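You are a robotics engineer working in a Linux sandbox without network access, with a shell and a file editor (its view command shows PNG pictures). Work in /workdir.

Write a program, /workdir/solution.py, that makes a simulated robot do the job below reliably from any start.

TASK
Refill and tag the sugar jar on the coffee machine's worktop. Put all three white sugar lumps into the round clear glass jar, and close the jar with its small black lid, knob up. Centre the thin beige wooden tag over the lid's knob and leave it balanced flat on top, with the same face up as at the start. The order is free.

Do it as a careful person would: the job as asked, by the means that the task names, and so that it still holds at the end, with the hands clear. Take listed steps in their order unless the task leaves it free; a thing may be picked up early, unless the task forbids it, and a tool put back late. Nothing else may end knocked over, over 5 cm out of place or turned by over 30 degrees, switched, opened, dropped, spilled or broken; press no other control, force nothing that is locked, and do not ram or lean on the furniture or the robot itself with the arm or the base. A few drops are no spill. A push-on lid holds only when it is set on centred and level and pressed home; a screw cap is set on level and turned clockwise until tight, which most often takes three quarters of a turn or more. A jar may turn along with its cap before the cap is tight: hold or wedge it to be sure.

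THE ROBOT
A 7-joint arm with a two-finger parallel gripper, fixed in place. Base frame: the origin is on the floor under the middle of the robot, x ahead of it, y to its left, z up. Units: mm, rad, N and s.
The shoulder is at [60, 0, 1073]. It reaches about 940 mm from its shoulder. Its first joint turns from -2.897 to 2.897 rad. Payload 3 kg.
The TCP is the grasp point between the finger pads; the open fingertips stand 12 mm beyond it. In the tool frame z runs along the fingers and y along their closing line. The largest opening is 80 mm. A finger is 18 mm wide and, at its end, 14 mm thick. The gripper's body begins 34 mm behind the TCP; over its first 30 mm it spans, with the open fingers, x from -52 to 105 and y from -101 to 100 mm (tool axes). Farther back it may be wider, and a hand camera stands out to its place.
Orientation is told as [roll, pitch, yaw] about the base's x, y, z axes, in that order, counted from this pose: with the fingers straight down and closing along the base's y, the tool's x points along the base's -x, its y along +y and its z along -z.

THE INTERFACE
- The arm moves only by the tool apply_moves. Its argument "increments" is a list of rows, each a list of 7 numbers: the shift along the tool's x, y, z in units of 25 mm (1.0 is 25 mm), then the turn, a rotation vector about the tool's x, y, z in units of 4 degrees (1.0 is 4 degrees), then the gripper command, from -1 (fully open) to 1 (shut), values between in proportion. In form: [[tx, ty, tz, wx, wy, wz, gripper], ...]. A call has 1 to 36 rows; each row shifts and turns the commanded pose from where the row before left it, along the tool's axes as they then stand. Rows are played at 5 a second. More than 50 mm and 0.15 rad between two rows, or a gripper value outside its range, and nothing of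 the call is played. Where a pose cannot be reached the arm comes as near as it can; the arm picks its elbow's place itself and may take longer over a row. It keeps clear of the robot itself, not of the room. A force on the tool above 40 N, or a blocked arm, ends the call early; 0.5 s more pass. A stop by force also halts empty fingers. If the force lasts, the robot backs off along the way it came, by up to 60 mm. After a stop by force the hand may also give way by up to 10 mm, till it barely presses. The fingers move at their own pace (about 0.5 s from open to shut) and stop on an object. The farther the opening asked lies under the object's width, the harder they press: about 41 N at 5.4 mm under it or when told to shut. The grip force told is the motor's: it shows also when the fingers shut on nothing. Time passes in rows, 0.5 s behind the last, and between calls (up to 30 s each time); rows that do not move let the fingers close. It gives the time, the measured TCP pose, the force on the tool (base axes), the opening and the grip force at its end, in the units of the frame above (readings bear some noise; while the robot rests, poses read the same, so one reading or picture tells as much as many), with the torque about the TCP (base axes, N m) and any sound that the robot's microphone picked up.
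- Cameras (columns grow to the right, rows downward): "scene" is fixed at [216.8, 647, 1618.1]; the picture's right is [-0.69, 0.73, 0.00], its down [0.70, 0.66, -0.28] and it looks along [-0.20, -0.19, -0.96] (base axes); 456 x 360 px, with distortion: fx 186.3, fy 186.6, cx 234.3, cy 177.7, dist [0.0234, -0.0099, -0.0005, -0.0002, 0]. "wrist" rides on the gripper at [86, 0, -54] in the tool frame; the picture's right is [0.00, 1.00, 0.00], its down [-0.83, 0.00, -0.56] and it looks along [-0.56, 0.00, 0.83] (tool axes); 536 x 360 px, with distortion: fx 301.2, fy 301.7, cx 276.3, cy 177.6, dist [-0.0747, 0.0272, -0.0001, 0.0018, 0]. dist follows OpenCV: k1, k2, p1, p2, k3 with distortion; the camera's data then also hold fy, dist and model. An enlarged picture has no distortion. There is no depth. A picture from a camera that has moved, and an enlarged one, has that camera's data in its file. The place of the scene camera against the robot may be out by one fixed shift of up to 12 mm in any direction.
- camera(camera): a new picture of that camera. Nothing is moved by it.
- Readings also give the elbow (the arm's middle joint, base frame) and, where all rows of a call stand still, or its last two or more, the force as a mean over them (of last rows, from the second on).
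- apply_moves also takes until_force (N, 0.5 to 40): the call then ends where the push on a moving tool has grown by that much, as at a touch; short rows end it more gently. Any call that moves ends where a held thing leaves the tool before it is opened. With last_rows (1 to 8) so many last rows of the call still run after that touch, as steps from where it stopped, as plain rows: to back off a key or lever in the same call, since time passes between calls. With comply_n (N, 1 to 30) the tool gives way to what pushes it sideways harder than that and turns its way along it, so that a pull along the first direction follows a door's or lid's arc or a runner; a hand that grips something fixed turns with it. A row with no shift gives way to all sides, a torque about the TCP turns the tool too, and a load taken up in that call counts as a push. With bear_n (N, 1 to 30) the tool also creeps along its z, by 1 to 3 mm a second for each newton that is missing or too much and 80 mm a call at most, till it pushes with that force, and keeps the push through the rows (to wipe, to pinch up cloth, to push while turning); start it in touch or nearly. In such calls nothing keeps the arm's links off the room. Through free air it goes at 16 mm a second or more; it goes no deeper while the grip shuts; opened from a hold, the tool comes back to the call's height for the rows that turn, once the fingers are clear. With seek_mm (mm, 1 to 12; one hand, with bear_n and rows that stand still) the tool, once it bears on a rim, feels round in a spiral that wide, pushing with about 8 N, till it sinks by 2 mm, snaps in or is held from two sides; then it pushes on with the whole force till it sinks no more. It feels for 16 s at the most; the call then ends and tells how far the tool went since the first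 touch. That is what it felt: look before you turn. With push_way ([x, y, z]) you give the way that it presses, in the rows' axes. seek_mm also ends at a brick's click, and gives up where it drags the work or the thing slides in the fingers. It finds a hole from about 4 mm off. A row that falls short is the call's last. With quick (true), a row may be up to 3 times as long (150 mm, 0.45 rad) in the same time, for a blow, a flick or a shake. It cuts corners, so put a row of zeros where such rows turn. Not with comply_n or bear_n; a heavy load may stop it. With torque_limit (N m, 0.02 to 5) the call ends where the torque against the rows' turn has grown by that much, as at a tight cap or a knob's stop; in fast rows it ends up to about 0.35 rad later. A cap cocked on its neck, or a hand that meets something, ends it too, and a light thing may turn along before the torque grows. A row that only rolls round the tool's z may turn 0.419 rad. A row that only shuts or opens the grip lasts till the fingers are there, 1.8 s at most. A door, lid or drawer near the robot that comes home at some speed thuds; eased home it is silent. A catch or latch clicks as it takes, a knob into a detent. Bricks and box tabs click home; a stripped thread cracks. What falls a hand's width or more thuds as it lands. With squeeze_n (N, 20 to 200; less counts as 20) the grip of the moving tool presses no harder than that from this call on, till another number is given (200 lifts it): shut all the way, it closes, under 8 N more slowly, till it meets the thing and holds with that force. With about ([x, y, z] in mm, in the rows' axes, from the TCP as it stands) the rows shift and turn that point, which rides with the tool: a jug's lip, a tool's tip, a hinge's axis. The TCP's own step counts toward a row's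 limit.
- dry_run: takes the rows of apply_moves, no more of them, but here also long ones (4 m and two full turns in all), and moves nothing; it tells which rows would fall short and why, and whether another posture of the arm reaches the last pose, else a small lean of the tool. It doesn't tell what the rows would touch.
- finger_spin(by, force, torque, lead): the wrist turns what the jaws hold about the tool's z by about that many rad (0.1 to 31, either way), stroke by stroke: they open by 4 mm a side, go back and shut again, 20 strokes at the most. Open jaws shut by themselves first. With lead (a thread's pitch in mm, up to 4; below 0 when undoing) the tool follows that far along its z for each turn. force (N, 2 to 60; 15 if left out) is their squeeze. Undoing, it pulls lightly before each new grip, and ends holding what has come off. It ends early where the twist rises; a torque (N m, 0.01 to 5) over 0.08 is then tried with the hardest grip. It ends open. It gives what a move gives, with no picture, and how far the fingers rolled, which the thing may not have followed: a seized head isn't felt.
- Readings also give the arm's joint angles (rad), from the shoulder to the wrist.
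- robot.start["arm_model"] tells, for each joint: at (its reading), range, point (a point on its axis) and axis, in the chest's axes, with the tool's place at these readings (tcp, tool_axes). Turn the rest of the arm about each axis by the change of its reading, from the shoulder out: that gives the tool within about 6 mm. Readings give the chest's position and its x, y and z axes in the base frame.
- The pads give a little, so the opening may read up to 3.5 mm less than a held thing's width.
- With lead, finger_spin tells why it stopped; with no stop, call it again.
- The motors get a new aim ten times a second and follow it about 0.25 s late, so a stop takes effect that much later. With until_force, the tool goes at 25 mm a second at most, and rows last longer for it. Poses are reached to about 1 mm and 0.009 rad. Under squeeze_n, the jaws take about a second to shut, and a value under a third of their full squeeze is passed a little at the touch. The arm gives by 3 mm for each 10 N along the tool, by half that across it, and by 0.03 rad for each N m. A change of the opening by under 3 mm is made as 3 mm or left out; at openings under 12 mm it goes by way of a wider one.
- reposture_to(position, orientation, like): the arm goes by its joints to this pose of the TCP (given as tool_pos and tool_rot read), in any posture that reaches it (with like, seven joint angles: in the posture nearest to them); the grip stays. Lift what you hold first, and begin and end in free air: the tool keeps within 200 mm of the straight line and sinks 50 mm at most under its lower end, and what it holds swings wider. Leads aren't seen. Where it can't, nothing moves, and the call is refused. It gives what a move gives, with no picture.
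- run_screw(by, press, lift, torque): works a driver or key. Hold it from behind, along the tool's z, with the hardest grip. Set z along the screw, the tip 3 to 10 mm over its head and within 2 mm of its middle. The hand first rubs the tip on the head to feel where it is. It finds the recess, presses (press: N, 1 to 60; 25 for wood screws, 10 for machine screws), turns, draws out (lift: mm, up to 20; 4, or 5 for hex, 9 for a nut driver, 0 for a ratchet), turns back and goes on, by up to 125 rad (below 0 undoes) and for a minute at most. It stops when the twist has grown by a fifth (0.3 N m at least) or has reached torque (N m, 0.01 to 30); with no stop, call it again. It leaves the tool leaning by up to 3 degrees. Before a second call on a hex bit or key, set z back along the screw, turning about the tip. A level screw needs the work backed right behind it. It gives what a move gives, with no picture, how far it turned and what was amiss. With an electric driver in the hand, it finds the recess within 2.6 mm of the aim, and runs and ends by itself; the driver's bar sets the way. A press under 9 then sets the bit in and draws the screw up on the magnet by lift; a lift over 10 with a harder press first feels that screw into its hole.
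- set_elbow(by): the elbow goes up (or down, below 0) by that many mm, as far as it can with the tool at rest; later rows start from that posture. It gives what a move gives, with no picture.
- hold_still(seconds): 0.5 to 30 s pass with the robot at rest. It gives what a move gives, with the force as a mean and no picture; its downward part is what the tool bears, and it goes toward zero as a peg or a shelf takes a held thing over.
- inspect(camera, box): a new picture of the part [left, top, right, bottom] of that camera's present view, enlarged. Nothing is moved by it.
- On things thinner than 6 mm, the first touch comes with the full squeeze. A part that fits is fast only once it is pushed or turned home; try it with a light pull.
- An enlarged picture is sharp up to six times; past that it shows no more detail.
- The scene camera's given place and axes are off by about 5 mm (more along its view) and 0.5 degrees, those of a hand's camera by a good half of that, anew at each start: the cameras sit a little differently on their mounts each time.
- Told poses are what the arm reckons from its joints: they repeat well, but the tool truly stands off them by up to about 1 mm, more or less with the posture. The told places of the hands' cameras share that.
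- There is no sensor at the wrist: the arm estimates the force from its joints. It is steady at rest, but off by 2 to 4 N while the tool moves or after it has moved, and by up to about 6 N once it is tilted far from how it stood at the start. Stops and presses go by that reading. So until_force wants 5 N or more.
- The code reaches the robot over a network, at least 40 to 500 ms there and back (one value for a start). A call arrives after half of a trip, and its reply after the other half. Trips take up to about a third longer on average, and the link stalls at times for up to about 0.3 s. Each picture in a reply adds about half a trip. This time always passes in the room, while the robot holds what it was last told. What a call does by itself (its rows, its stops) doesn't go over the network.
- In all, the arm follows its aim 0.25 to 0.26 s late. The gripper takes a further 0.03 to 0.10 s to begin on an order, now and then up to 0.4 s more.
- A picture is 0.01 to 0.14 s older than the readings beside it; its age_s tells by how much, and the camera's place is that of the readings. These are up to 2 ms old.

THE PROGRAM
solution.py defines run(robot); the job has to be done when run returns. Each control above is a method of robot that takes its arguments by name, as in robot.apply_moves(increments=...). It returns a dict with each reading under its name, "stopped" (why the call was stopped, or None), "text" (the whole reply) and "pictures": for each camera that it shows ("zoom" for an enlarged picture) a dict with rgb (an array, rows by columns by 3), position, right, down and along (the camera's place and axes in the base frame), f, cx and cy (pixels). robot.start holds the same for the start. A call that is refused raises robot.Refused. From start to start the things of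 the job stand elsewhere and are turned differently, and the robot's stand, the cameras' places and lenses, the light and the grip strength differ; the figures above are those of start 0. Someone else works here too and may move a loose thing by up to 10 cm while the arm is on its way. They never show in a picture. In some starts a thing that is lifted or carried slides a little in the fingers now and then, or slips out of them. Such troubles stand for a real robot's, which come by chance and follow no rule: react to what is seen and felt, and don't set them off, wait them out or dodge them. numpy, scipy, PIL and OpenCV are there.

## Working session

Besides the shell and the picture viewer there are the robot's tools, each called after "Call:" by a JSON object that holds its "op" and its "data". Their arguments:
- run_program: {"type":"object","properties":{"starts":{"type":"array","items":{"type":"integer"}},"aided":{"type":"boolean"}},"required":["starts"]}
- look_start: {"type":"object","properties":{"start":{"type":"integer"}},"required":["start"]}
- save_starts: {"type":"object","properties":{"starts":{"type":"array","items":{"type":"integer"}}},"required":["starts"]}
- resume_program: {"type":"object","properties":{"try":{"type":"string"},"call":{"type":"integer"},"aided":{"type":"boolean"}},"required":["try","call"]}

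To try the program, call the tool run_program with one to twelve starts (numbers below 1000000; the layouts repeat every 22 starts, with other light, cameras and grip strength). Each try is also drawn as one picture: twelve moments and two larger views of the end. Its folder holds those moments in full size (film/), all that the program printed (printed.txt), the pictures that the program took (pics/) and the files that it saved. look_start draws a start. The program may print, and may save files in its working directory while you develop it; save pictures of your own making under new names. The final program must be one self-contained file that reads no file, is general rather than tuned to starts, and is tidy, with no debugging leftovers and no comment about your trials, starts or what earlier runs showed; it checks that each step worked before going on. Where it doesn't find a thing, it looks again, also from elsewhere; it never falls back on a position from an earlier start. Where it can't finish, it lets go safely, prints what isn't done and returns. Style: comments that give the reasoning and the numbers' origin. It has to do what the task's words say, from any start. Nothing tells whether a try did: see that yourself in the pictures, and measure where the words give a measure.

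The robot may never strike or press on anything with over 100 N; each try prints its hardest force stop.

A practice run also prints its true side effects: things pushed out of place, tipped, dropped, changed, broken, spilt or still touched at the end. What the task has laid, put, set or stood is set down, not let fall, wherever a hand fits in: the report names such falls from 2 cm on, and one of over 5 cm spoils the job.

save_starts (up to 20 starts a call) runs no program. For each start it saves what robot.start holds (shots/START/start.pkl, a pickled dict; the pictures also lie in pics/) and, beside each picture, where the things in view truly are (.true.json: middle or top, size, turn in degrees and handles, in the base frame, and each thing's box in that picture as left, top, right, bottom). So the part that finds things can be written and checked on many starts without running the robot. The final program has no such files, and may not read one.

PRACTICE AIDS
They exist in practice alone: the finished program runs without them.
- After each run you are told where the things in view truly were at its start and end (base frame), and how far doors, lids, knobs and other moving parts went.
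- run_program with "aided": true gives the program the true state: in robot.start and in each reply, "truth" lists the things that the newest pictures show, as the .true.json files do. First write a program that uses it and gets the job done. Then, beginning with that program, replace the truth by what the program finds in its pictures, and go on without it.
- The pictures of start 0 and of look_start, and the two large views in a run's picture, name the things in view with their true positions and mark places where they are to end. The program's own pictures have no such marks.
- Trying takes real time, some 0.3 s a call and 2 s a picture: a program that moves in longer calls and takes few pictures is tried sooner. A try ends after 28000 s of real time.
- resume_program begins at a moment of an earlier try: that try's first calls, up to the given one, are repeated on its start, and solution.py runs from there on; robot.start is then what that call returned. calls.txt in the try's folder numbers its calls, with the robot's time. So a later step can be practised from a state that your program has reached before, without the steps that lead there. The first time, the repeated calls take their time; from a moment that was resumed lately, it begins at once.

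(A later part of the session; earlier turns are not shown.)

Call:
{"op": "run_program", "data": {"starts": [144,145,146,147,148,149,150,151,152,153,154,155]}}

```text
start 144: the program ran to its end; ended at 856 s after 480 calls; force stops 0; side effects: wooden jar tag tipped; picture: runs/043_start144/film.png
truly, at the start (base frame, mm): sugar lump middle [351.0, 623.0, 921.0], turned -31.0 degrees; sugar lump jar middle [212.0, 578.0, 962.0], turned -58.0 degrees; sugar lump middle [426.0, 335.0, 921.0], turned -37.0 degrees; sugar lump middle [409.0, 647.0, 921.0], turned -13.0 degrees; sugar jar lid middle [643.0, 346.0, 941.0], turned -45.0 degrees; wooden jar tag middle [546.0, 417.0, 917.0], turned -174.0 degrees; brew button middle [453.0, 552.0, 1114.0], slid to -0.0 (shut 0.0, open 3.0); brewer pod lid middle [510.0, 581.0, 1190.0], turned to -0.0 degrees (shut 0.0, open 85.0)
truly, at the end (base frame, mm): sugar lump middle [275.0, 551.0, 927.0], turned 142.0 degrees; sugar lump jar middle [269.0, 545.0, 962.0], turned -60.0 degrees; sugar lump middle [244.0, 551.0, 929.0], turned 140.0 degrees; sugar lump middle [287.0, 533.0, 929.0], turned -79.0 degrees; sugar jar lid middle [269.0, 545.0, 1022.0], turned -41.0 degrees; wooden jar tag middle [268.0, 544.0, 1042.0], turned -135.0 degrees; brew button middle [453.0, 552.0, 1114.0], slid to -0.0 (shut 0.0, open 3.0); brewer pod lid middle [510.0, 581.0, 1190.0], turned to -0.0 degrees (shut 0.0, open 85.0); brewer cup size dial middle [585.0, 546.0, 1119.0], turned to 0.0 degrees (shut 0.0, open 90.0); pod coffee brewer middle [573.0, 643.0, 1043.0], turned -45.0 degrees
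truly, parts that move: brew button slides from 0 (shut) to 3 (open) mm: -0 at the start, -0 to -0 on the way, -0 at the end; brewer pod lid turns from 0 (shut) to 85 (open) degrees: -0 at the start, -0 to -0 on the way, -0 at the end; brewer cup size dial turns from 0 (shut) to 90 (open) degrees: 0 at the start, 0 to 0 on the way, 0 at the end; coffee corner cupboard right door turns from 0 (shut) to 100 (open) degrees: 0 at the start, 0 to 0 on the way, 0 at the end
Setback: the jar is no longer where it was.
Setback: the arm stopped in row 11: the held thing left the tool; the commanded pose is now the measured one.
Setback: the arm stopped in row 5: the held thing left the tool; the commanded pose is now the measured one.
Setback: the arm stopped in row 22: the held thing left the tool; the commanded pose is now the measured one.

start 145: the program ran to its end; ended at 636 s after 335 calls; force stops 0; side effects: none; picture: runs/043_start145/film.png
truly, at the start (base frame, mm): sugar lump middle [356.0, 769.0, 921.0], turned 123.0 degrees; sugar lump jar middle [260.0, 618.0, 962.0], turned 110.0 degrees; sugar lump middle [424.0, 462.0, 921.0], turned -131.0 degrees; sugar lump middle [608.0, 512.0, 921.0], turned -148.0 degrees; sugar jar lid middle [608.0, 382.0, 941.0], turned -45.0 degrees; wooden jar tag middle [427.0, 345.0, 917.0], turned 117.0 degrees; brew button middle [418.0, 588.0, 1114.0], slid to -0.0 (shut 0.0, open 3.0); brewer pod lid middle [475.0, 616.0, 1190.0], turned to -0.0 degrees (shut 0.0, open 85.0); brewer cup size dial middle [550.0, 581.0, 1119.0], turned to 0.0 degrees (shut 0.0, open 90.0)
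truly, at the end (base frame, mm): sugar lump middle [264.0, 593.0, 927.0], turned -167.0 degrees; sugar lump jar middle [261.0, 618.0, 962.0], turned 111.0 degrees; sugar lump middle [270.0, 624.0, 927.0], turned -134.0 degrees; sugar lump middle [241.0, 603.0, 929.0], turned 55.0 degrees; sugar jar lid middle [261.0, 618.0, 1022.0], turned -46.0 degrees; wooden jar tag middle [261.0, 617.0, 1042.0], turned -135.0 degrees; brew button middle [418.0, 588.0, 1114.0], slid to -0.0 (shut 0.0, open 3.0); brewer pod lid middle [475.0, 616.0, 1190.0], turned to -0.0 degrees (shut 0.0, open 85.0); brewer cup size dial middle [550.0, 581.0, 1119.0], turned to 0.0 degrees (shut 0.0, open 90.0); pod coffee brewer middle [537.0, 679.0, 1043.0], turned -45.0 degrees
truly, parts that move: brew button slides from 0 (shut) to 3 (open) mm: -0 at the start, -0 to -0 on the way, -0 at the end; brewer pod lid turns from 0 (shut) to 85 (open) degrees: -0 at the start, -0 to -0 on the way, -0 at the end; brewer cup size dial turns from 0 (shut) to 90 (open) degrees: 0 at the start, 0 to 0 on the way, 0 at the end; range front left knob turns from 0 (shut) to 270 (open) degrees: 0 at the start, 0 to 0 on the way, 0 at the end; range back left knob turns from 0 (shut) to 270 (open) degrees: 0 at the start, 0 to 0 on the way, 0 at the end; coffee corner cupboard right door turns from 0 (shut) to 100 (open) degrees: 0 at the start, 0 to 0 on the way, 0 at the end
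Setback: the arm stopped in row 5: the held thing left the tool; the commanded pose is now the measured one.
Setback: the arm stopped in row 7: the held thing left the tool; the commanded pose is now the measured one.

start 146: the program ran to its end; ended at 514 s after 298 calls; force stops 0; side effects: none; picture: runs/043_start146/film.png
truly, at the start (base frame, mm): sugar lump middle [183.0, 541.0, 921.0], turned 99.0 degrees; sugar lump jar middle [131.0, 616.0, 962.0], turned 21.0 degrees; sugar lump middle [247.0, 430.0, 921.0], turned 173.0 degrees; sugar lump middle [489.0, 258.0, 921.0], turned 141.0 degrees; sugar jar lid middle [573.0, 346.0, 941.0], turned -45.0 degrees; wooden jar tag middle [421.0, 374.0, 917.0], turned 164.0 degrees; brew button middle [383.0, 552.0, 1114.0], slid to -0.0 (shut 0.0, open 3.0); brewer pod lid middle [440.0, 581.0, 1190.0], turned to -0.0 degrees (shut 0.0, open 85.0); brewer cup size dial middle [515.0, 546.0, 1119.0], turned to 0.0 degrees (shut 0.0, open 90.0); pod coffee brewer middle [502.0, 643.0, 1043.0], turned -45.0 degrees
truly, at the end (base frame, mm): sugar lump middle [120.0, 606.0, 927.0], turned 43.0 degrees; sugar lump jar middle [131.0, 616.0, 962.0], turned 21.0 degrees; sugar lump middle [148.0, 636.0, 927.0], turned 137.0 degrees; sugar lump middle [134.0, 589.0, 929.0], turned 6.0 degrees; sugar jar lid middle [131.0, 617.0, 1022.0], turned -45.0 degrees; wooden jar tag middle [131.0, 616.0, 1042.0], turned -135.0 degrees; brew button middle [383.0, 552.0, 1114.0], slid to -0.0 (shut 0.0, open 3.0); brewer pod lid middle [440.0, 581.0, 1190.0], turned to -0.0 degrees (shut 0.0, open 85.0); brewer cup size dial middle [515.0, 546.0, 1119.0], turned to 0.0 degrees (shut 0.0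, open 90.0); pod coffee brewer middle [502.0, 643.0, 1043.0], turned -45.0 degrees
truly, parts that move: brew button slides from 0 (shut) to 3 (open) mm: -0 at the start, -0 to -0 on the way, -0 at the end; brewer pod lid turns from 0 (shut) to 85 (open) degrees: -0 at the start, -0 to -0 on the way, -0 at the end; brewer cup size dial turns from 0 (shut) to 90 (open) degrees: 0 at the start, 0 to 0 on the way, 0 at the end; coffee corner cupboard left door turns from 0 (shut) to 100 (open) degrees: 0 at the start, 0 to 0 on the way, 0 at the end; coffee corner cupboard right door turns from 0 (shut) to 100 (open) degrees: 0 at the start, 0 to 0 on the way, 0 at the end; range front left knob turns from 0 (shut) to 270 (open) degrees: 0 at the start, 0 to 0 on the way, 0 at the end; range back left knob turns from 0 (shut) to 270 (open) degrees: 0 at the start, 0 to 0 on the way, 0 at the end
Setback: the tag is no longer where it was.

start 147: the program ran to its end; ended at 447 s after 231 calls; force stops 0; side effects: none; picture: runs/043_start147/film.png
truly, at the start (base frame, mm): sugar lump middle [427.0, 597.0, 921.0], turned 139.0 degrees; sugar lump jar middle [374.0, 695.0, 962.0], turned 105.0 degrees; sugar lump middle [586.0, 421.0, 921.0], turned -175.0 degrees; sugar lump middle [591.0, 298.0, 921.0], turned -73.0 degrees; sugar jar lid middle [679.0, 382.0, 941.0], turned -45.0 degrees; wooden jar tag middle [502.0, 378.0, 917.0], turned -139.0 degrees; brewer pod lid middle [546.0, 616.0, 1190.0], turned to -0.0 degrees (shut 0.0, open 85.0); brew button middle [489.0, 588.0, 1114.0], slid to -0.0 (shut 0.0, open 3.0); brewer cup size dial middle [621.0, 581.0, 1119.0], turned to 0.0 degrees (shut 0.0, open 90.0)
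truly, at the end (base frame, mm): sugar lump middle [358.0, 697.0, 927.0], turned 76.0 degrees; sugar lump jar middle [374.0, 695.0, 962.0], turned 105.0 degrees; sugar lump middle [376.0, 708.0, 929.0], turned -176.0 degrees; sugar lump middle [376.0, 686.0, 929.0], turned 4.0 degrees; sugar jar lid middle [374.0, 695.0, 1022.0], turned -90.0 degrees; wooden jar tag middle [374.0, 695.0, 1042.0], turned 0.0 degrees; brew button middle [489.0, 588.0, 1114.0], slid to -0.0 (shut 0.0, open 3.0); brewer pod lid middle [546.0, 616.0, 1190.0], turned to -0.0 degrees (shut 0.0, open 85.0); brewer cup size dial middle [621.0, 581.0, 1119.0], turned to 0.0 degrees (shut 0.0, open 90.0); pod coffee brewer middle [608.0, 679.0, 1043.0], turned -45.0 degrees
truly, parts that move: brewer pod lid turns from 0 (shut) to 85 (open) degrees: -0 at the start, -0 to -0 on the way, -0 at the end; brew button slides from 0 (shut) to 3 (open) mm: -0 at the start, -0 to -0 on the way, -0 at the end; brewer cup size dial turns from 0 (shut) to 90 (open) degrees: 0 at the start, 0 to 0 on the way, 0 at the end; coffee corner cupboard right door turns from 0 (shut) to 100 (open) degrees: 0 at the start, 0 to 0 on the way, 0 at the end; range front left knob turns from 0 (shut) to 270 (open) degrees: 0 at the start, 0 to 0 on the way, 0 at the end; range back left knob turns from 0 (shut) to 270 (open) degrees: 0 at the start, 0 to 0 on the way, 0 at the end

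start 148: the program ran to its end; ended at 515 s after 254 calls; force stops 0; side effects: none; picture: runs/043_start148/film.png
truly, at the start (base frame, mm): sugar lump middle [343.0, 475.0, 921.0], turned -86.0 degrees; sugar lump jar middle [334.0, 664.0, 962.0], turned -12.0 degrees; sugar lump middle [519.0, 307.0, 921.0], turned -45.0 degrees; sugar lump middle [638.0, 240.0, 921.0], turned -168.0 degrees; sugar jar lid middle [714.0, 347.0, 941.0], turned -45.0 degrees; wooden jar tag middle [578.0, 285.0, 917.0], turned -145.0 degrees
truly, at the end (base frame, mm): sugar lump middle [314.0, 678.0, 927.0], turned 148.0 degrees; sugar lump jar middle [334.0, 664.0, 962.0], turned -12.0 degrees; sugar lump middle [311.0, 681.0, 941.0], turned 11.0 degrees; sugar lump middle [334.0, 664.0, 927.0], turned -135.0 degrees; sugar jar lid middle [334.0, 664.0, 1022.0], turned -45.0 degrees; wooden jar tag middle [334.0, 664.0, 1042.0], turned 45.0 degrees; brew button middle [524.0, 553.0, 1114.0], slid to -0.0 (shut 0.0, open 3.0); brewer pod lid middle [581.0, 581.0, 1190.0], turned to -0.0 degrees (shut 0.0, open 85.0); brewer cup size dial middle [656.0, 546.0, 1119.0], turned to 0.0 degrees (shut 0.0, open 90.0); pod coffee brewer middle [643.0, 644.0, 1043.0], turned -45.0 degrees
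truly, parts that move: brew button slides from 0 (shut) to 3 (open) mm: -0 at the start, -0 to -0 on the way, -0 at the end; brewer pod lid turns from 0 (shut) to 85 (open) degrees: -0 at the start, -0 to -0 on the way, -0 at the end; brewer cup size dial turns from 0 (shut) to 90 (open) degrees: 0 at the start, 0 to 0 on the way, 0 at the end; coffee corner cupboard left door turns from 0 (shut) to 100 (open) degrees: 0 at the start, 0 to 0 on the way, 0 at the end; coffee corner cupboard right door turns from 0 (shut) to 100 (open) degrees: 0 at the start, 0 to 0 on the way, 0 at the end

start 149: the program ran to its end; ended at 459 s after 230 calls; force stops 0; side effects: none; picture: runs/043_start149/film.png
truly, at the start (base frame, mm): sugar lump middle [400.0, 455.0, 921.0], turned -47.0 degrees; sugar lump jar middle [219.0, 619.0, 962.0], turned 64.0 degrees; sugar lump middle [380.0, 689.0, 921.0], turned 156.0 degrees; sugar lump middle [445.0, 323.0, 921.0], turned -151.0 degrees; sugar jar lid middle [643.0, 346.0, 941.0], turned -45.0 degrees; wooden jar tag middle [546.0, 407.0, 917.0], turned -144.0 degrees; brew button middle [453.0, 552.0, 1114.0], slid to -0.0 (shut 0.0, open 3.0); brewer pod lid middle [510.0, 581.0, 1190.0], turned to -0.0 degrees (shut 0.0, open 85.0); brewer cup size dial middle [585.0, 546.0, 1119.0], turned to 0.0 degrees (shut 0.0, open 90.0); pod coffee brewer middle [573.0, 643.0, 1043.0], turned -45.0 degrees
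truly, at the end (base frame, mm): sugar lump middle [217.0, 618.0, 927.0], turned -24.0 degrees; sugar lump jar middle [219.0, 620.0, 962.0], turned 63.0 degrees; sugar lump middle [203.0, 602.0, 929.0], turned -11.0 degrees; sugar lump middle [215.0, 637.0, 929.0], turned -154.0 degrees; sugar jar lid middle [219.0, 620.0, 1022.0], turned -45.0 degrees; wooden jar tag middle [218.0, 620.0, 1042.0], turned -135.0 degrees; brew button middle [453.0, 552.0, 1114.0], slid to -0.0 (shut 0.0, open 3.0); brewer pod lid middle [510.0, 581.0, 1190.0], turned to -0.0 degrees (shut 0.0, open 85.0); brewer cup size dial middle [585.0, 546.0, 1119.0], turned to 0.0 degrees (shut 0.0, open 90.0); pod coffee brewer middle [573.0, 643.0, 1043.0], turned -45.0 degrees
truly, parts that move: brew button slides from 0 (shut) to 3 (open) mm: -0 at the start, -0 to -0 on the way, -0 at the end; brewer pod lid turns from 0 (shut) to 85 (open) degrees: -0 at the start, -0 to -0 on the way, -0 at the end; brewer cup size dial turns from 0 (shut) to 90 (open) degrees: 0 at the start, 0 to 0 on the way, 0 at the end; coffee corner cupboard right door turns from 0 (shut) to 100 (open) degrees: 0 at the start, 0 to 0 on the way, 0 at the end; range front left knob turns from 0 (shut) to 270 (open) degrees: 0 at the start, 0 to 0 on the way, 0 at the end; range back left knob turns from 0 (shut) to 270 (open) degrees: 0 at the start, 0 to 0 on the way, 0 at the end

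start 150: the program ran to its end; ended at 674 s after 334 calls; force stops 0; side effects: none; picture: runs/043_start150/film.png
truly, at the start (base frame, mm): sugar lump middle [441.0, 327.0, 921.0], turned 104.0 degrees; sugar lump jar middle [267.0, 611.0, 962.0], turned 98.0 degrees; sugar lump middle [313.0, 469.0, 921.0], turned 36.0 degrees; sugar lump middle [409.0, 344.0, 921.0], turned 119.0 degrees; sugar jar lid middle [643.0, 346.0, 941.0], turned -45.0 degrees; wooden jar tag middle [417.0, 430.0, 917.0], turned -48.0 degrees
truly, at the end (base frame, mm): sugar lump middle [288.0, 623.0, 929.0], turned -139.0 degrees; sugar lump jar middle [267.0, 612.0, 962.0], turned 96.0 degrees; sugar lump middle [269.0, 612.0, 927.0], turned -45.0 degrees; sugar lump middle [275.0, 611.0, 939.0], turned 49.0 degrees; sugar jar lid middle [266.0, 612.0, 1022.0], turned -84.0 degrees; wooden jar tag middle [264.0, 612.0, 1042.0], turned 180.0 degrees; brew button middle [453.0, 552.0, 1114.0], slid to -0.0 (shut 0.0, open 3.0); brewer pod lid middle [510.0, 581.0, 1190.0], turned to -0.0 degrees (shut 0.0, open 85.0); brewer cup size dial middle [585.0, 546.0, 1119.0], turned to 0.0 degrees (shut 0.0, open 90.0); pod coffee brewer middle [573.0, 643.0, 1043.0], turned -45.0 degrees
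truly, parts that move: brewer pod lid turns from 0 (shut) to 85 (open) degrees: -0 at the start, -0 to -0 on the way, -0 at the end; brewer cup size dial turns from 0 (shut) to 90 (open) degrees: 0 at the start, 0 to 0 on the way, 0 at the end; brew button slides from 0 (shut) to 3 (open) mm: -0 at the start, -0 to -0 on the way, -0 at the end; coffee corner cupboard right door turns from 0 (shut) to 100 (open) degrees: 0 at the start, 0 to 0 on the way, 0 at the end
Setback: the arm stopped in row 8: the held thing left the tool; the commanded pose is now the measured one.
Setback: the lid doesn't keep still in the fingers.

start 151: the program ran to its end; ended at 413 s after 230 calls; force stops 0; side effects: none; picture: runs/043_start151/film.png
truly, at the start (base frame, mm): sugar lump middle [389.0, 421.0, 921.0], turned -136.0 degrees; sugar lump jar middle [322.0, 708.0, 962.0], turned -93.0 degrees; sugar lump middle [396.0, 496.0, 921.0], turned -33.0 degrees; sugar lump middle [298.0, 482.0, 921.0], turned -50.0 degrees; sugar jar lid middle [643.0, 346.0, 941.0], turned -45.0 degrees; wooden jar tag middle [485.0, 389.0, 917.0], turned -7.0 degrees; brew button middle [453.0, 552.0, 1114.0], slid to -0.0 (shut 0.0, open 3.0); brewer pod lid middle [510.0, 581.0, 1190.0], turned to -0.0 degrees (shut 0.0, open 85.0); brewer cup size dial middle [585.0, 546.0, 1119.0], turned to 0.0 degrees (shut 0.0, open 90.0); pod coffee brewer middle [573.0, 643.0, 1043.0], turned -45.0 degrees
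truly, at the end (base frame, mm): sugar lump middle [345.0, 723.0, 929.0], turned 47.0 degrees; sugar lump jar middle [321.0, 708.0, 962.0], turned -92.0 degrees; sugar lump middle [323.0, 727.0, 927.0], turned 78.0 degrees; sugar lump middle [324.0, 707.0, 929.0], turned 111.0 degrees; sugar jar lid middle [321.0, 708.0, 1022.0], turned -45.0 degrees; wooden jar tag middle [320.0, 707.0, 1042.0], turned -135.0 degrees; brew button middle [453.0, 552.0, 1114.0], slid to -0.0 (shut 0.0, open 3.0); brewer pod lid middle [510.0, 581.0, 1190.0], turned to -0.0 degrees (shut 0.0, open 85.0); brewer cup size dial middle [585.0, 546.0, 1119.0], turned to 0.0 degrees (shut 0.0, open 90.0); pod coffee brewer middle [573.0, 643.0, 1043.0], turned -45.0 degrees
truly, parts that move: brew button slides from 0 (shut) to 3 (open) mm: -0 at the start, -0 to -0 on the way, -0 at the end; brewer pod lid turns from 0 (shut) to 85 (open) degrees: -0 at the start, -0 to -0 on the way, -0 at the end; brewer cup size dial turns from 0 (shut) to 90 (open) degrees: 0 at the start, 0 to 0 on the way, 0 at the end; coffee corner cupboard left door turns from 0 (shut) to 100 (open) degrees: 0 at the start, 0 to 0 on the way, 0 at the end; range front left knob turns from 0 (shut) to 270 (open) degrees: 0 at the start, 0 to 0 on the way, 0 at the end; range back left knob turns from 0 (shut) to 270 (open) degrees: 0 at the start, 0 to 0 on the way, 0 at the end; coffee corner cupboard right door turns from 0 (shut) to 100 (open) degrees: 0 at the start, 0 to 0 on the way, 0 at the end

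start 152: the program ran to its end; ended at 385 s after 228 calls; force stops 0; side effects: none; picture: runs/043_start152/film.png
truly, at the start (base frame, mm): sugar lump middle [321.0, 588.0, 921.0], turned -28.0 degrees; sugar lump jar middle [194.0, 588.0, 962.0], turned -149.0 degrees; sugar lump middle [374.0, 514.0, 921.0], turned -132.0 degrees; sugar lump middle [286.0, 468.0, 921.0], turned 91.0 degrees; sugar jar lid middle [608.0, 382.0, 941.0], turned -45.0 degrees; wooden jar tag middle [450.0, 317.0, 917.0], turned 163.0 degrees; brew button middle [418.0, 588.0, 1114.0], slid to -0.0 (shut 0.0, open 3.0); brewer pod lid middle [475.0, 616.0, 1190.0], turned to -0.0 degrees (shut 0.0, open 85.0); brewer cup size dial middle [550.0, 581.0, 1119.0], turned to 0.0 degrees (shut 0.0, open 90.0); cork coaster middle [608.0, 382.0, 919.0], turned -45.0 degrees; pod coffee brewer middle [537.0, 679.0, 1043.0], turned -45.0 degrees
truly, at the end (base frame, mm): sugar lump middle [205.0, 607.0, 927.0], turned 22.0 degrees; sugar lump jar middle [195.0, 587.0, 962.0], turned -149.0 degrees; sugar lump middle [207.0, 569.0, 927.0], turned -179.0 degrees; sugar lump middle [194.0, 588.0, 927.0], turned 135.0 degrees; sugar jar lid middle [195.0, 587.0, 1022.0], turned -45.0 degrees; wooden jar tag middle [195.0, 587.0, 1042.0], turned 45.0 degrees; brew button middle [418.0, 588.0, 1114.0], slid to -0.0 (shut 0.0, open 3.0); brewer pod lid middle [475.0, 616.0, 1190.0], turned to -0.0 degrees (shut 0.0, open 85.0); brewer cup size dial middle [550.0, 581.0, 1119.0], turned to 0.0 degrees (shut 0.0, open 90.0); pod coffee brewer middle [537.0, 679.0, 1043.0], turned -45.0 degrees
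truly, parts that move: brew button slides from 0 (shut) to 3 (open) mm: -0 at the start, -0 to -0 on the way, -0 at the end; brewer pod lid turns from 0 (shut) to 85 (open) degrees: -0 at the start, -0 to -0 on the way, -0 at the end; brewer cup size dial turns from 0 (shut) to 90 (open) degrees: 0 at the start, 0 to 0 on the way, 0 at the end; coffee corner cupboard left door turns from 0 (shut) to 100 (open) degrees: 0 at the start, 0 to 0 on the way, 0 at the end; range back left knob turns from 0 (shut) to 270 (open) degrees: 0 at the start, 0 to 0 on the way, 0 at the end

start 153: the program ran to its end; ended at 37 s after 24 calls; force stops 0; side effects: none; picture: runs/043_start153/film.png
truly, at the start (base frame, mm): sugar lump middle [412.0, 286.0, 921.0], turned -131.0 degrees; sugar lump jar middle [301.0, 628.0, 962.0], turned -3.0 degrees; sugar lump middle [563.0, 474.0, 921.0], turned -171.0 degrees; sugar jar lid middle [608.0, 311.0, 941.0], turned -45.0 degrees; wooden jar tag middle [513.0, 379.0, 917.0], turned -154.0 degrees; brew button middle [418.0, 517.0, 1114.0], slid to -0.0 (shut 0.0, open 3.0); brewer pod lid middle [475.0, 546.0, 1190.0], turned to -0.0 degrees (shut 0.0, open 85.0); brewer cup size dial middle [550.0, 511.0, 1119.0], turned to 0.0 degrees (shut 0.0, open 90.0); pod coffee brewer middle [537.0, 608.0, 1043.0], turned -45.0 degrees; cork coaster middle [608.0, 311.0, 919.0], turned -45.0 degrees; coffee mug middle [590.0, 639.0, 1457.0], turned -43.0 degrees
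truly, at the end (base frame, mm): sugar lump middle [412.0, 286.0, 921.0], turned -131.0 degrees; sugar lump jar middle [301.0, 628.0, 962.0], turned -3.0 degrees; sugar lump middle [563.0, 474.0, 921.0], turned -171.0 degrees; sugar jar lid middle [608.0, 311.0, 941.0], turned -45.0 degrees; wooden jar tag middle [513.0, 379.0, 917.0], turned -154.0 degrees; cork coaster middle [608.0, 311.0, 919.0], turned -45.0 degrees; brewer pod lid middle [475.0, 546.0, 1190.0], turned to -0.0 degrees (shut 0.0, open 85.0); pod coffee brewer middle [537.0, 608.0, 1043.0], turned -45.0 degrees; water pitcher middle [821.0, 505.0, 1100.0], turned -25.0 degrees; brewer water tank middle [607.0, 677.0, 1033.0], turned -45.0 degrees
truly, parts that move: brew button slides from 0 (shut) to 3 (open) mm: -0 at the start, -0 to -0 on the way, -0 at the end; brewer pod lid turns from 0 (shut) to 85 (open) degrees: -0 at the start, -0 to -0 on the way, -0 at the end; brewer cup size dial turns from 0 (shut) to 90 (open) degrees: 0 at the start, 0 to 0 on the way, 0 at the end
Stopped: the fingers aren't to be seen.
Not done: only 0 of the lumps are known to be in the jar.
Not done: the jar isn't closed.
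Not done: the tag isn't on the knob.

start 154: the program ran to its end; ended at 463 s after 259 calls; force stops 0; side effects: none; picture: runs/043_start154/film.png
truly, at the start (base frame, mm): sugar lump jar middle [274.0, 669.0, 962.0], turned -162.0 degrees; sugar lump middle [496.0, 404.0, 921.0], turned -25.0 degrees; sugar lump middle [536.0, 177.0, 921.0], turned -48.0 degrees; sugar jar lid middle [608.0, 311.0, 941.0], turned -45.0 degrees; wooden jar tag middle [456.0, 330.0, 917.0], turned -105.0 degrees; cork coaster middle [608.0, 311.0, 919.0], turned -45.0 degrees; brewer pod lid middle [475.0, 546.0, 1190.0], turned to -0.0 degrees (shut 0.0, open 85.0); brewer cup size dial middle [550.0, 511.0, 1119.0], turned to 0.0 degrees (shut 0.0, open 90.0)
truly, at the end (base frame, mm): sugar lump middle [328.0, 582.0, 927.0], turned -70.0 degrees; sugar lump jar middle [311.0, 575.0, 962.0], turned -169.0 degrees; sugar lump middle [292.0, 573.0, 929.0], turned -52.0 degrees; sugar lump middle [308.0, 584.0, 927.0], turned 162.0 degrees; sugar jar lid middle [312.0, 575.0, 1022.0], turned -90.0 degrees; wooden jar tag middle [311.0, 576.0, 1042.0], turned 135.0 degrees; brew button middle [418.0, 517.0, 1114.0], slid to -0.0 (shut 0.0, open 3.0); brewer pod lid middle [475.0, 546.0, 1190.0], turned to -0.0 degrees (shut 0.0, open 85.0); brewer cup size dial middle [550.0, 511.0, 1119.0], turned to 0.0 degrees (shut 0.0, open 90.0); pod coffee brewer middle [537.0, 608.0, 1043.0], turned -45.0 degrees
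truly, parts that move: brewer pod lid turns from 0 (shut) to 85 (open) degrees: -0 at the start, -0 to -0 on the way, -0 at the end; brewer cup size dial turns from 0 (shut) to 90 (open) degrees: 0 at the start, 0 to 0 on the way, 0 at the end; brew button slides from 0 (shut) to 3 (open) mm: -0 at the start, -0 to -0 on the way, -0 at the end; coffee corner cupboard right door turns from 0 (shut) to 100 (open) degrees: 0 at the start, 0 to 0 on the way, 0 at the end; range front left knob turns from 0 (shut) to 270 (open) degrees: 0 at the start, 0 to 0 on the way, 0 at the end; range back left knob turns from 0 (shut) to 270 (open) degrees: 0 at the start, 0 to 0 on the way, 0 at the end
Setback: the jar is no longer where it was.

start 155: the program ran to its end; ended at 413 s after 236 calls; force stops 0; side effects: none; picture: runs/043_start155/film.png
truly, at the start (base frame, mm): sugar lump middle [173.0, 700.0, 921.0], turned -77.0 degrees; sugar lump jar middle [204.0, 599.0, 962.0], turned -176.0 degrees; sugar lump middle [298.0, 659.0, 921.0], turned 64.0 degrees; sugar jar lid middle [573.0, 346.0, 941.0], turned -45.0 degrees; wooden jar tag middle [408.0, 405.0, 917.0], turned 86.0 degrees; cork coaster middle [573.0, 346.0, 919.0], turned -45.0 degrees; brewer cup size dial middle [515.0, 546.0, 1119.0], turned to 0.0 degrees (shut 0.0, open 90.0); brewer pod lid middle [440.0, 581.0, 1190.0], turned to -0.0 degrees (shut 0.0, open 85.0)
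truly, at the end (base frame, mm): sugar lump middle [203.0, 598.0, 927.0], turned 46.0 degrees; sugar lump jar middle [205.0, 599.0, 962.0], turned -178.0 degrees; sugar lump middle [187.0, 581.0, 929.0], turned -172.0 degrees; sugar lump middle [200.0, 588.0, 941.0], turned 46.0 degrees; sugar jar lid middle [205.0, 600.0, 1022.0], turned -45.0 degrees; wooden jar tag middle [205.0, 599.0, 1042.0], turned 45.0 degrees; brew button middle [383.0, 552.0, 1114.0], slid to -0.0 (shut 0.0, open 3.0); brewer pod lid middle [440.0, 581.0, 1190.0], turned to -0.0 degrees (shut 0.0, open 85.0); brewer cup size dial middle [515.0, 546.0, 1119.0], turned to 0.0 degrees (shut 0.0, open 90.0); pod coffee brewer middle [502.0, 643.0, 1043.0], turned -45.0 degrees
truly, parts that move: brewer cup size dial turns from 0 (shut) to 90 (open) degrees: 0 at the start, 0 to 0 on the way, 0 at the end; brewer pod lid turns from 0 (shut) to 85 (open) degrees: -0 at the start, -0 to -0 on the way, -0 at the end; brew button slides from 0 (shut) to 3 (open) mm: -0 at the start, -0 to -0 on the way, -0 at the end
```

```bash
cd /workdir && cat runs/043_start153/printed.txt; ls runs/043_start153/pics; cat runs/043_start153/calls.txt | cut -c1-200; grep -n "fingers aren't" -B45 -A25 src/*.py
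```

```text
Stopped: the fingers aren't to be seen.
Not done: only 0 of the lumps are known to be in the jar.
Not done: the jar isn't closed.
Not done: the tag isn't on the knob.
000_scene.json
000_scene.png
000_wrist.json
000_wrist.png
005_wrist.json
005_wrist.png
009_wrist.json
009_wrist.png
015_wrist.json
015_wrist.png
020_wrist.json
020_wrist.png
025_wrist.json
025_wrist.png
030_wrist.json
030_wrist.png
1 1.0 s dry_run
2 3.7 s apply_moves
3 5.0 s hold_still
4 5.3 s camera
5 5.7 s dry_run
6 8.3 s apply_moves
7 9.6 s hold_still
8 9.8 s camera
9 10.3 s dry_run
10 14.1 s apply_moves
11 15.4 s hold_still
12 15.7 s camera
13 22.5 s dry_run
14 25.6 s apply_moves
15 26.9 s hold_still
16 27.3 s camera
17 27.7 s dry_run
18 30.3 s apply_moves
19 31.6 s hold_still
20 31.8 s camera
21 32.3 s dry_run
22 35.2 s apply_moves
23 36.5 s hold_still
24 36.8 s camera
src/e_see.py-140-    for _ in range(4):
src/e_see.py-141-        miss = misfit(values)
src/e_see.py-142-        slope = np.column_stack([misfit(values + step) - miss
src/e_see.py-143-                                 for step in np.diag(spread) / 100]) * 100
src/e_see.py-144-        weighted = slope.T / (1 + (miss / scale) ** 2)
src/e_see.py-145-        values = values - spread * np.linalg.solve(weighted @ slope + np.eye(len(values)),
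src/e_see.py-146-                                                   weighted @ miss + values / spread)
src/e_see.py-147-    return values
src/e_see.py-148-
src/e_see.py-149-
src/e_see.py-150-def speckle_pairs(views, room, reach):
src/e_see.py-151-    """For each two views, the rays on which both see the same patches of the worktop."""
src/e_see.py-152-    grid = level_grid(room, (-285, 340), (-185, 150), 0)
src/e_see.py-153-    flat = [ripple(view, grid, 1.2, 8) for view in views]
src/e_see.py-154-    half, edge = 20, 20 + reach
src/e_see.py-155-    pairs = []
src/e_see.py-156-    for i, j in itertools.combinations(range(len(views)), 2):
src/e_see.py-157-        matches = []
src/e_see.py-158-        for row, column in itertools.product(*(range(edge, n - edge, 25) for n in grid.shape[:2])):
src/e_see.py-159-            small = np.s_[row - half:row + half + 1, column - half:column + half + 1]
src/e_see.py-160-            large = np.s_[row - edge:row + edge + 1, column - edge:column + edge + 1]
src/e_see.py-161-            # Strong contrast comes from things that stand above the worktop.
src/e_see.py-162-            if (flat[i][1][small].all() and flat[j][1][large].all()
src/e_see.py-163-                    and np.abs(flat[i][0][small]).max() < 0.7):
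src/e_see.py-164-                score, place = peak(cv2.matchTemplate(flat[j][0][large], flat[i][0][small],
src/e_see.py-165-                                                      cv2.TM_CCOEFF_NORMED))
src/e_see.py-166-                if score > 0.8 and np.abs(place - reach).max() < reach - 0.5:
src/e_see.py-167-                    here = grid[row, column]
src/e_see.py-168-                    matches.append((here, here + room.axes[:, :2] @ (place[::-1] - reach)))
src/e_see.py-169-        if matches:
src/e_see.py-170-            pairs.append([(view, view.rays(view.project(places))) for view, places
src/e_see.py-171-                          in zip((views[i], views[j]), np.swapaxes(matches, 0, 1))])
src/e_see.py-172-    return pairs
src/e_see.py-173-
src/e_see.py-174-
src/e_see.py-175-def calibrate(views, room):
src/e_see.py-176-    """The camera's mount and the worktop's height. The fingers in the pictures tell where the
src/e_see.py-177-    camera sits; its turn and the height are those at which the views agree on the speckle."""
src/e_see.py-178-    seen = []
src/e_see.py-179-    for view in views:
src/e_see.py-180-        pads = fit(Thing("pads", view.pose[:3], axes_of(view.pose)), [view], room, [],
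src/e_see.py-181-                   np.array([5, 5, 5, 0.003, 0.0002, 0.0002]), axes_of(view.pose))
src/e_see.py-182-        if pads.score > 0.8:
src/e_see.py-183-            seen.append((pads.foot - view.place) @ view.axes)
src/e_see.py-184-    if not seen:
src/e_see.py:185:        raise Trouble("the fingers aren't to be seen")
src/e_see.py-186-    tcp = np.median(seen, axis=0)
src/e_see.py-187-
src/e_see.py-188-    def on_top(view, rays, top):
src/e_see.py-189-        rays = rays @ view.axes.T
src/e_see.py-190-        return (view.place + rays * (top - view.place[2]) / rays[:, 2:])[:, :2].ravel()
src/e_see.py-191-
src/e_see.py-192-    def misfit(values):
src/e_see.py-193-        for view in views:
src/e_see.py-194-            view.remount(np.r_[tcp, values[:3]])
src/e_see.py-195-        top = room.top + values[3]
src/e_see.py-196-        # A view's patches share the error of its told pose, so each counts as if 6 mm unsure.
src/e_see.py-197-        return np.concatenate([on_top(*a, top) - on_top(*b, top) for a, b in pairs]) / 6
src/e_see.py-198-
src/e_see.py-199-    values = np.zeros(4)
src/e_see.py-200-    for reach in (12, 4):
src/e_see.py-201-        pairs = speckle_pairs(views, Room(room.at(0, 0, values[3]), room.yaw), reach)
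src/e_see.py-202-        if sum(len(pair[0][1]) for pair in pairs) < 60:
src/e_see.py-203-            raise Trouble("the views of the worktop don't agree")
src/e_see.py-204-        values = solve(misfit, values, np.array([0.004, 0.004, 0.004, 20]), reach / 20)
src/e_see.py-205-        misfit(values)
src/e_see.py-206-    return np.r_[tcp, values[:3]], room.top + values[3]
src/e_see.py-207-
src/e_see.py-208-
src/e_see.py-209-def outline(thing, view):
src/e_see.py-210-    """Points on the thing's outline in this view and the outline's way there, in its own axes."""
```

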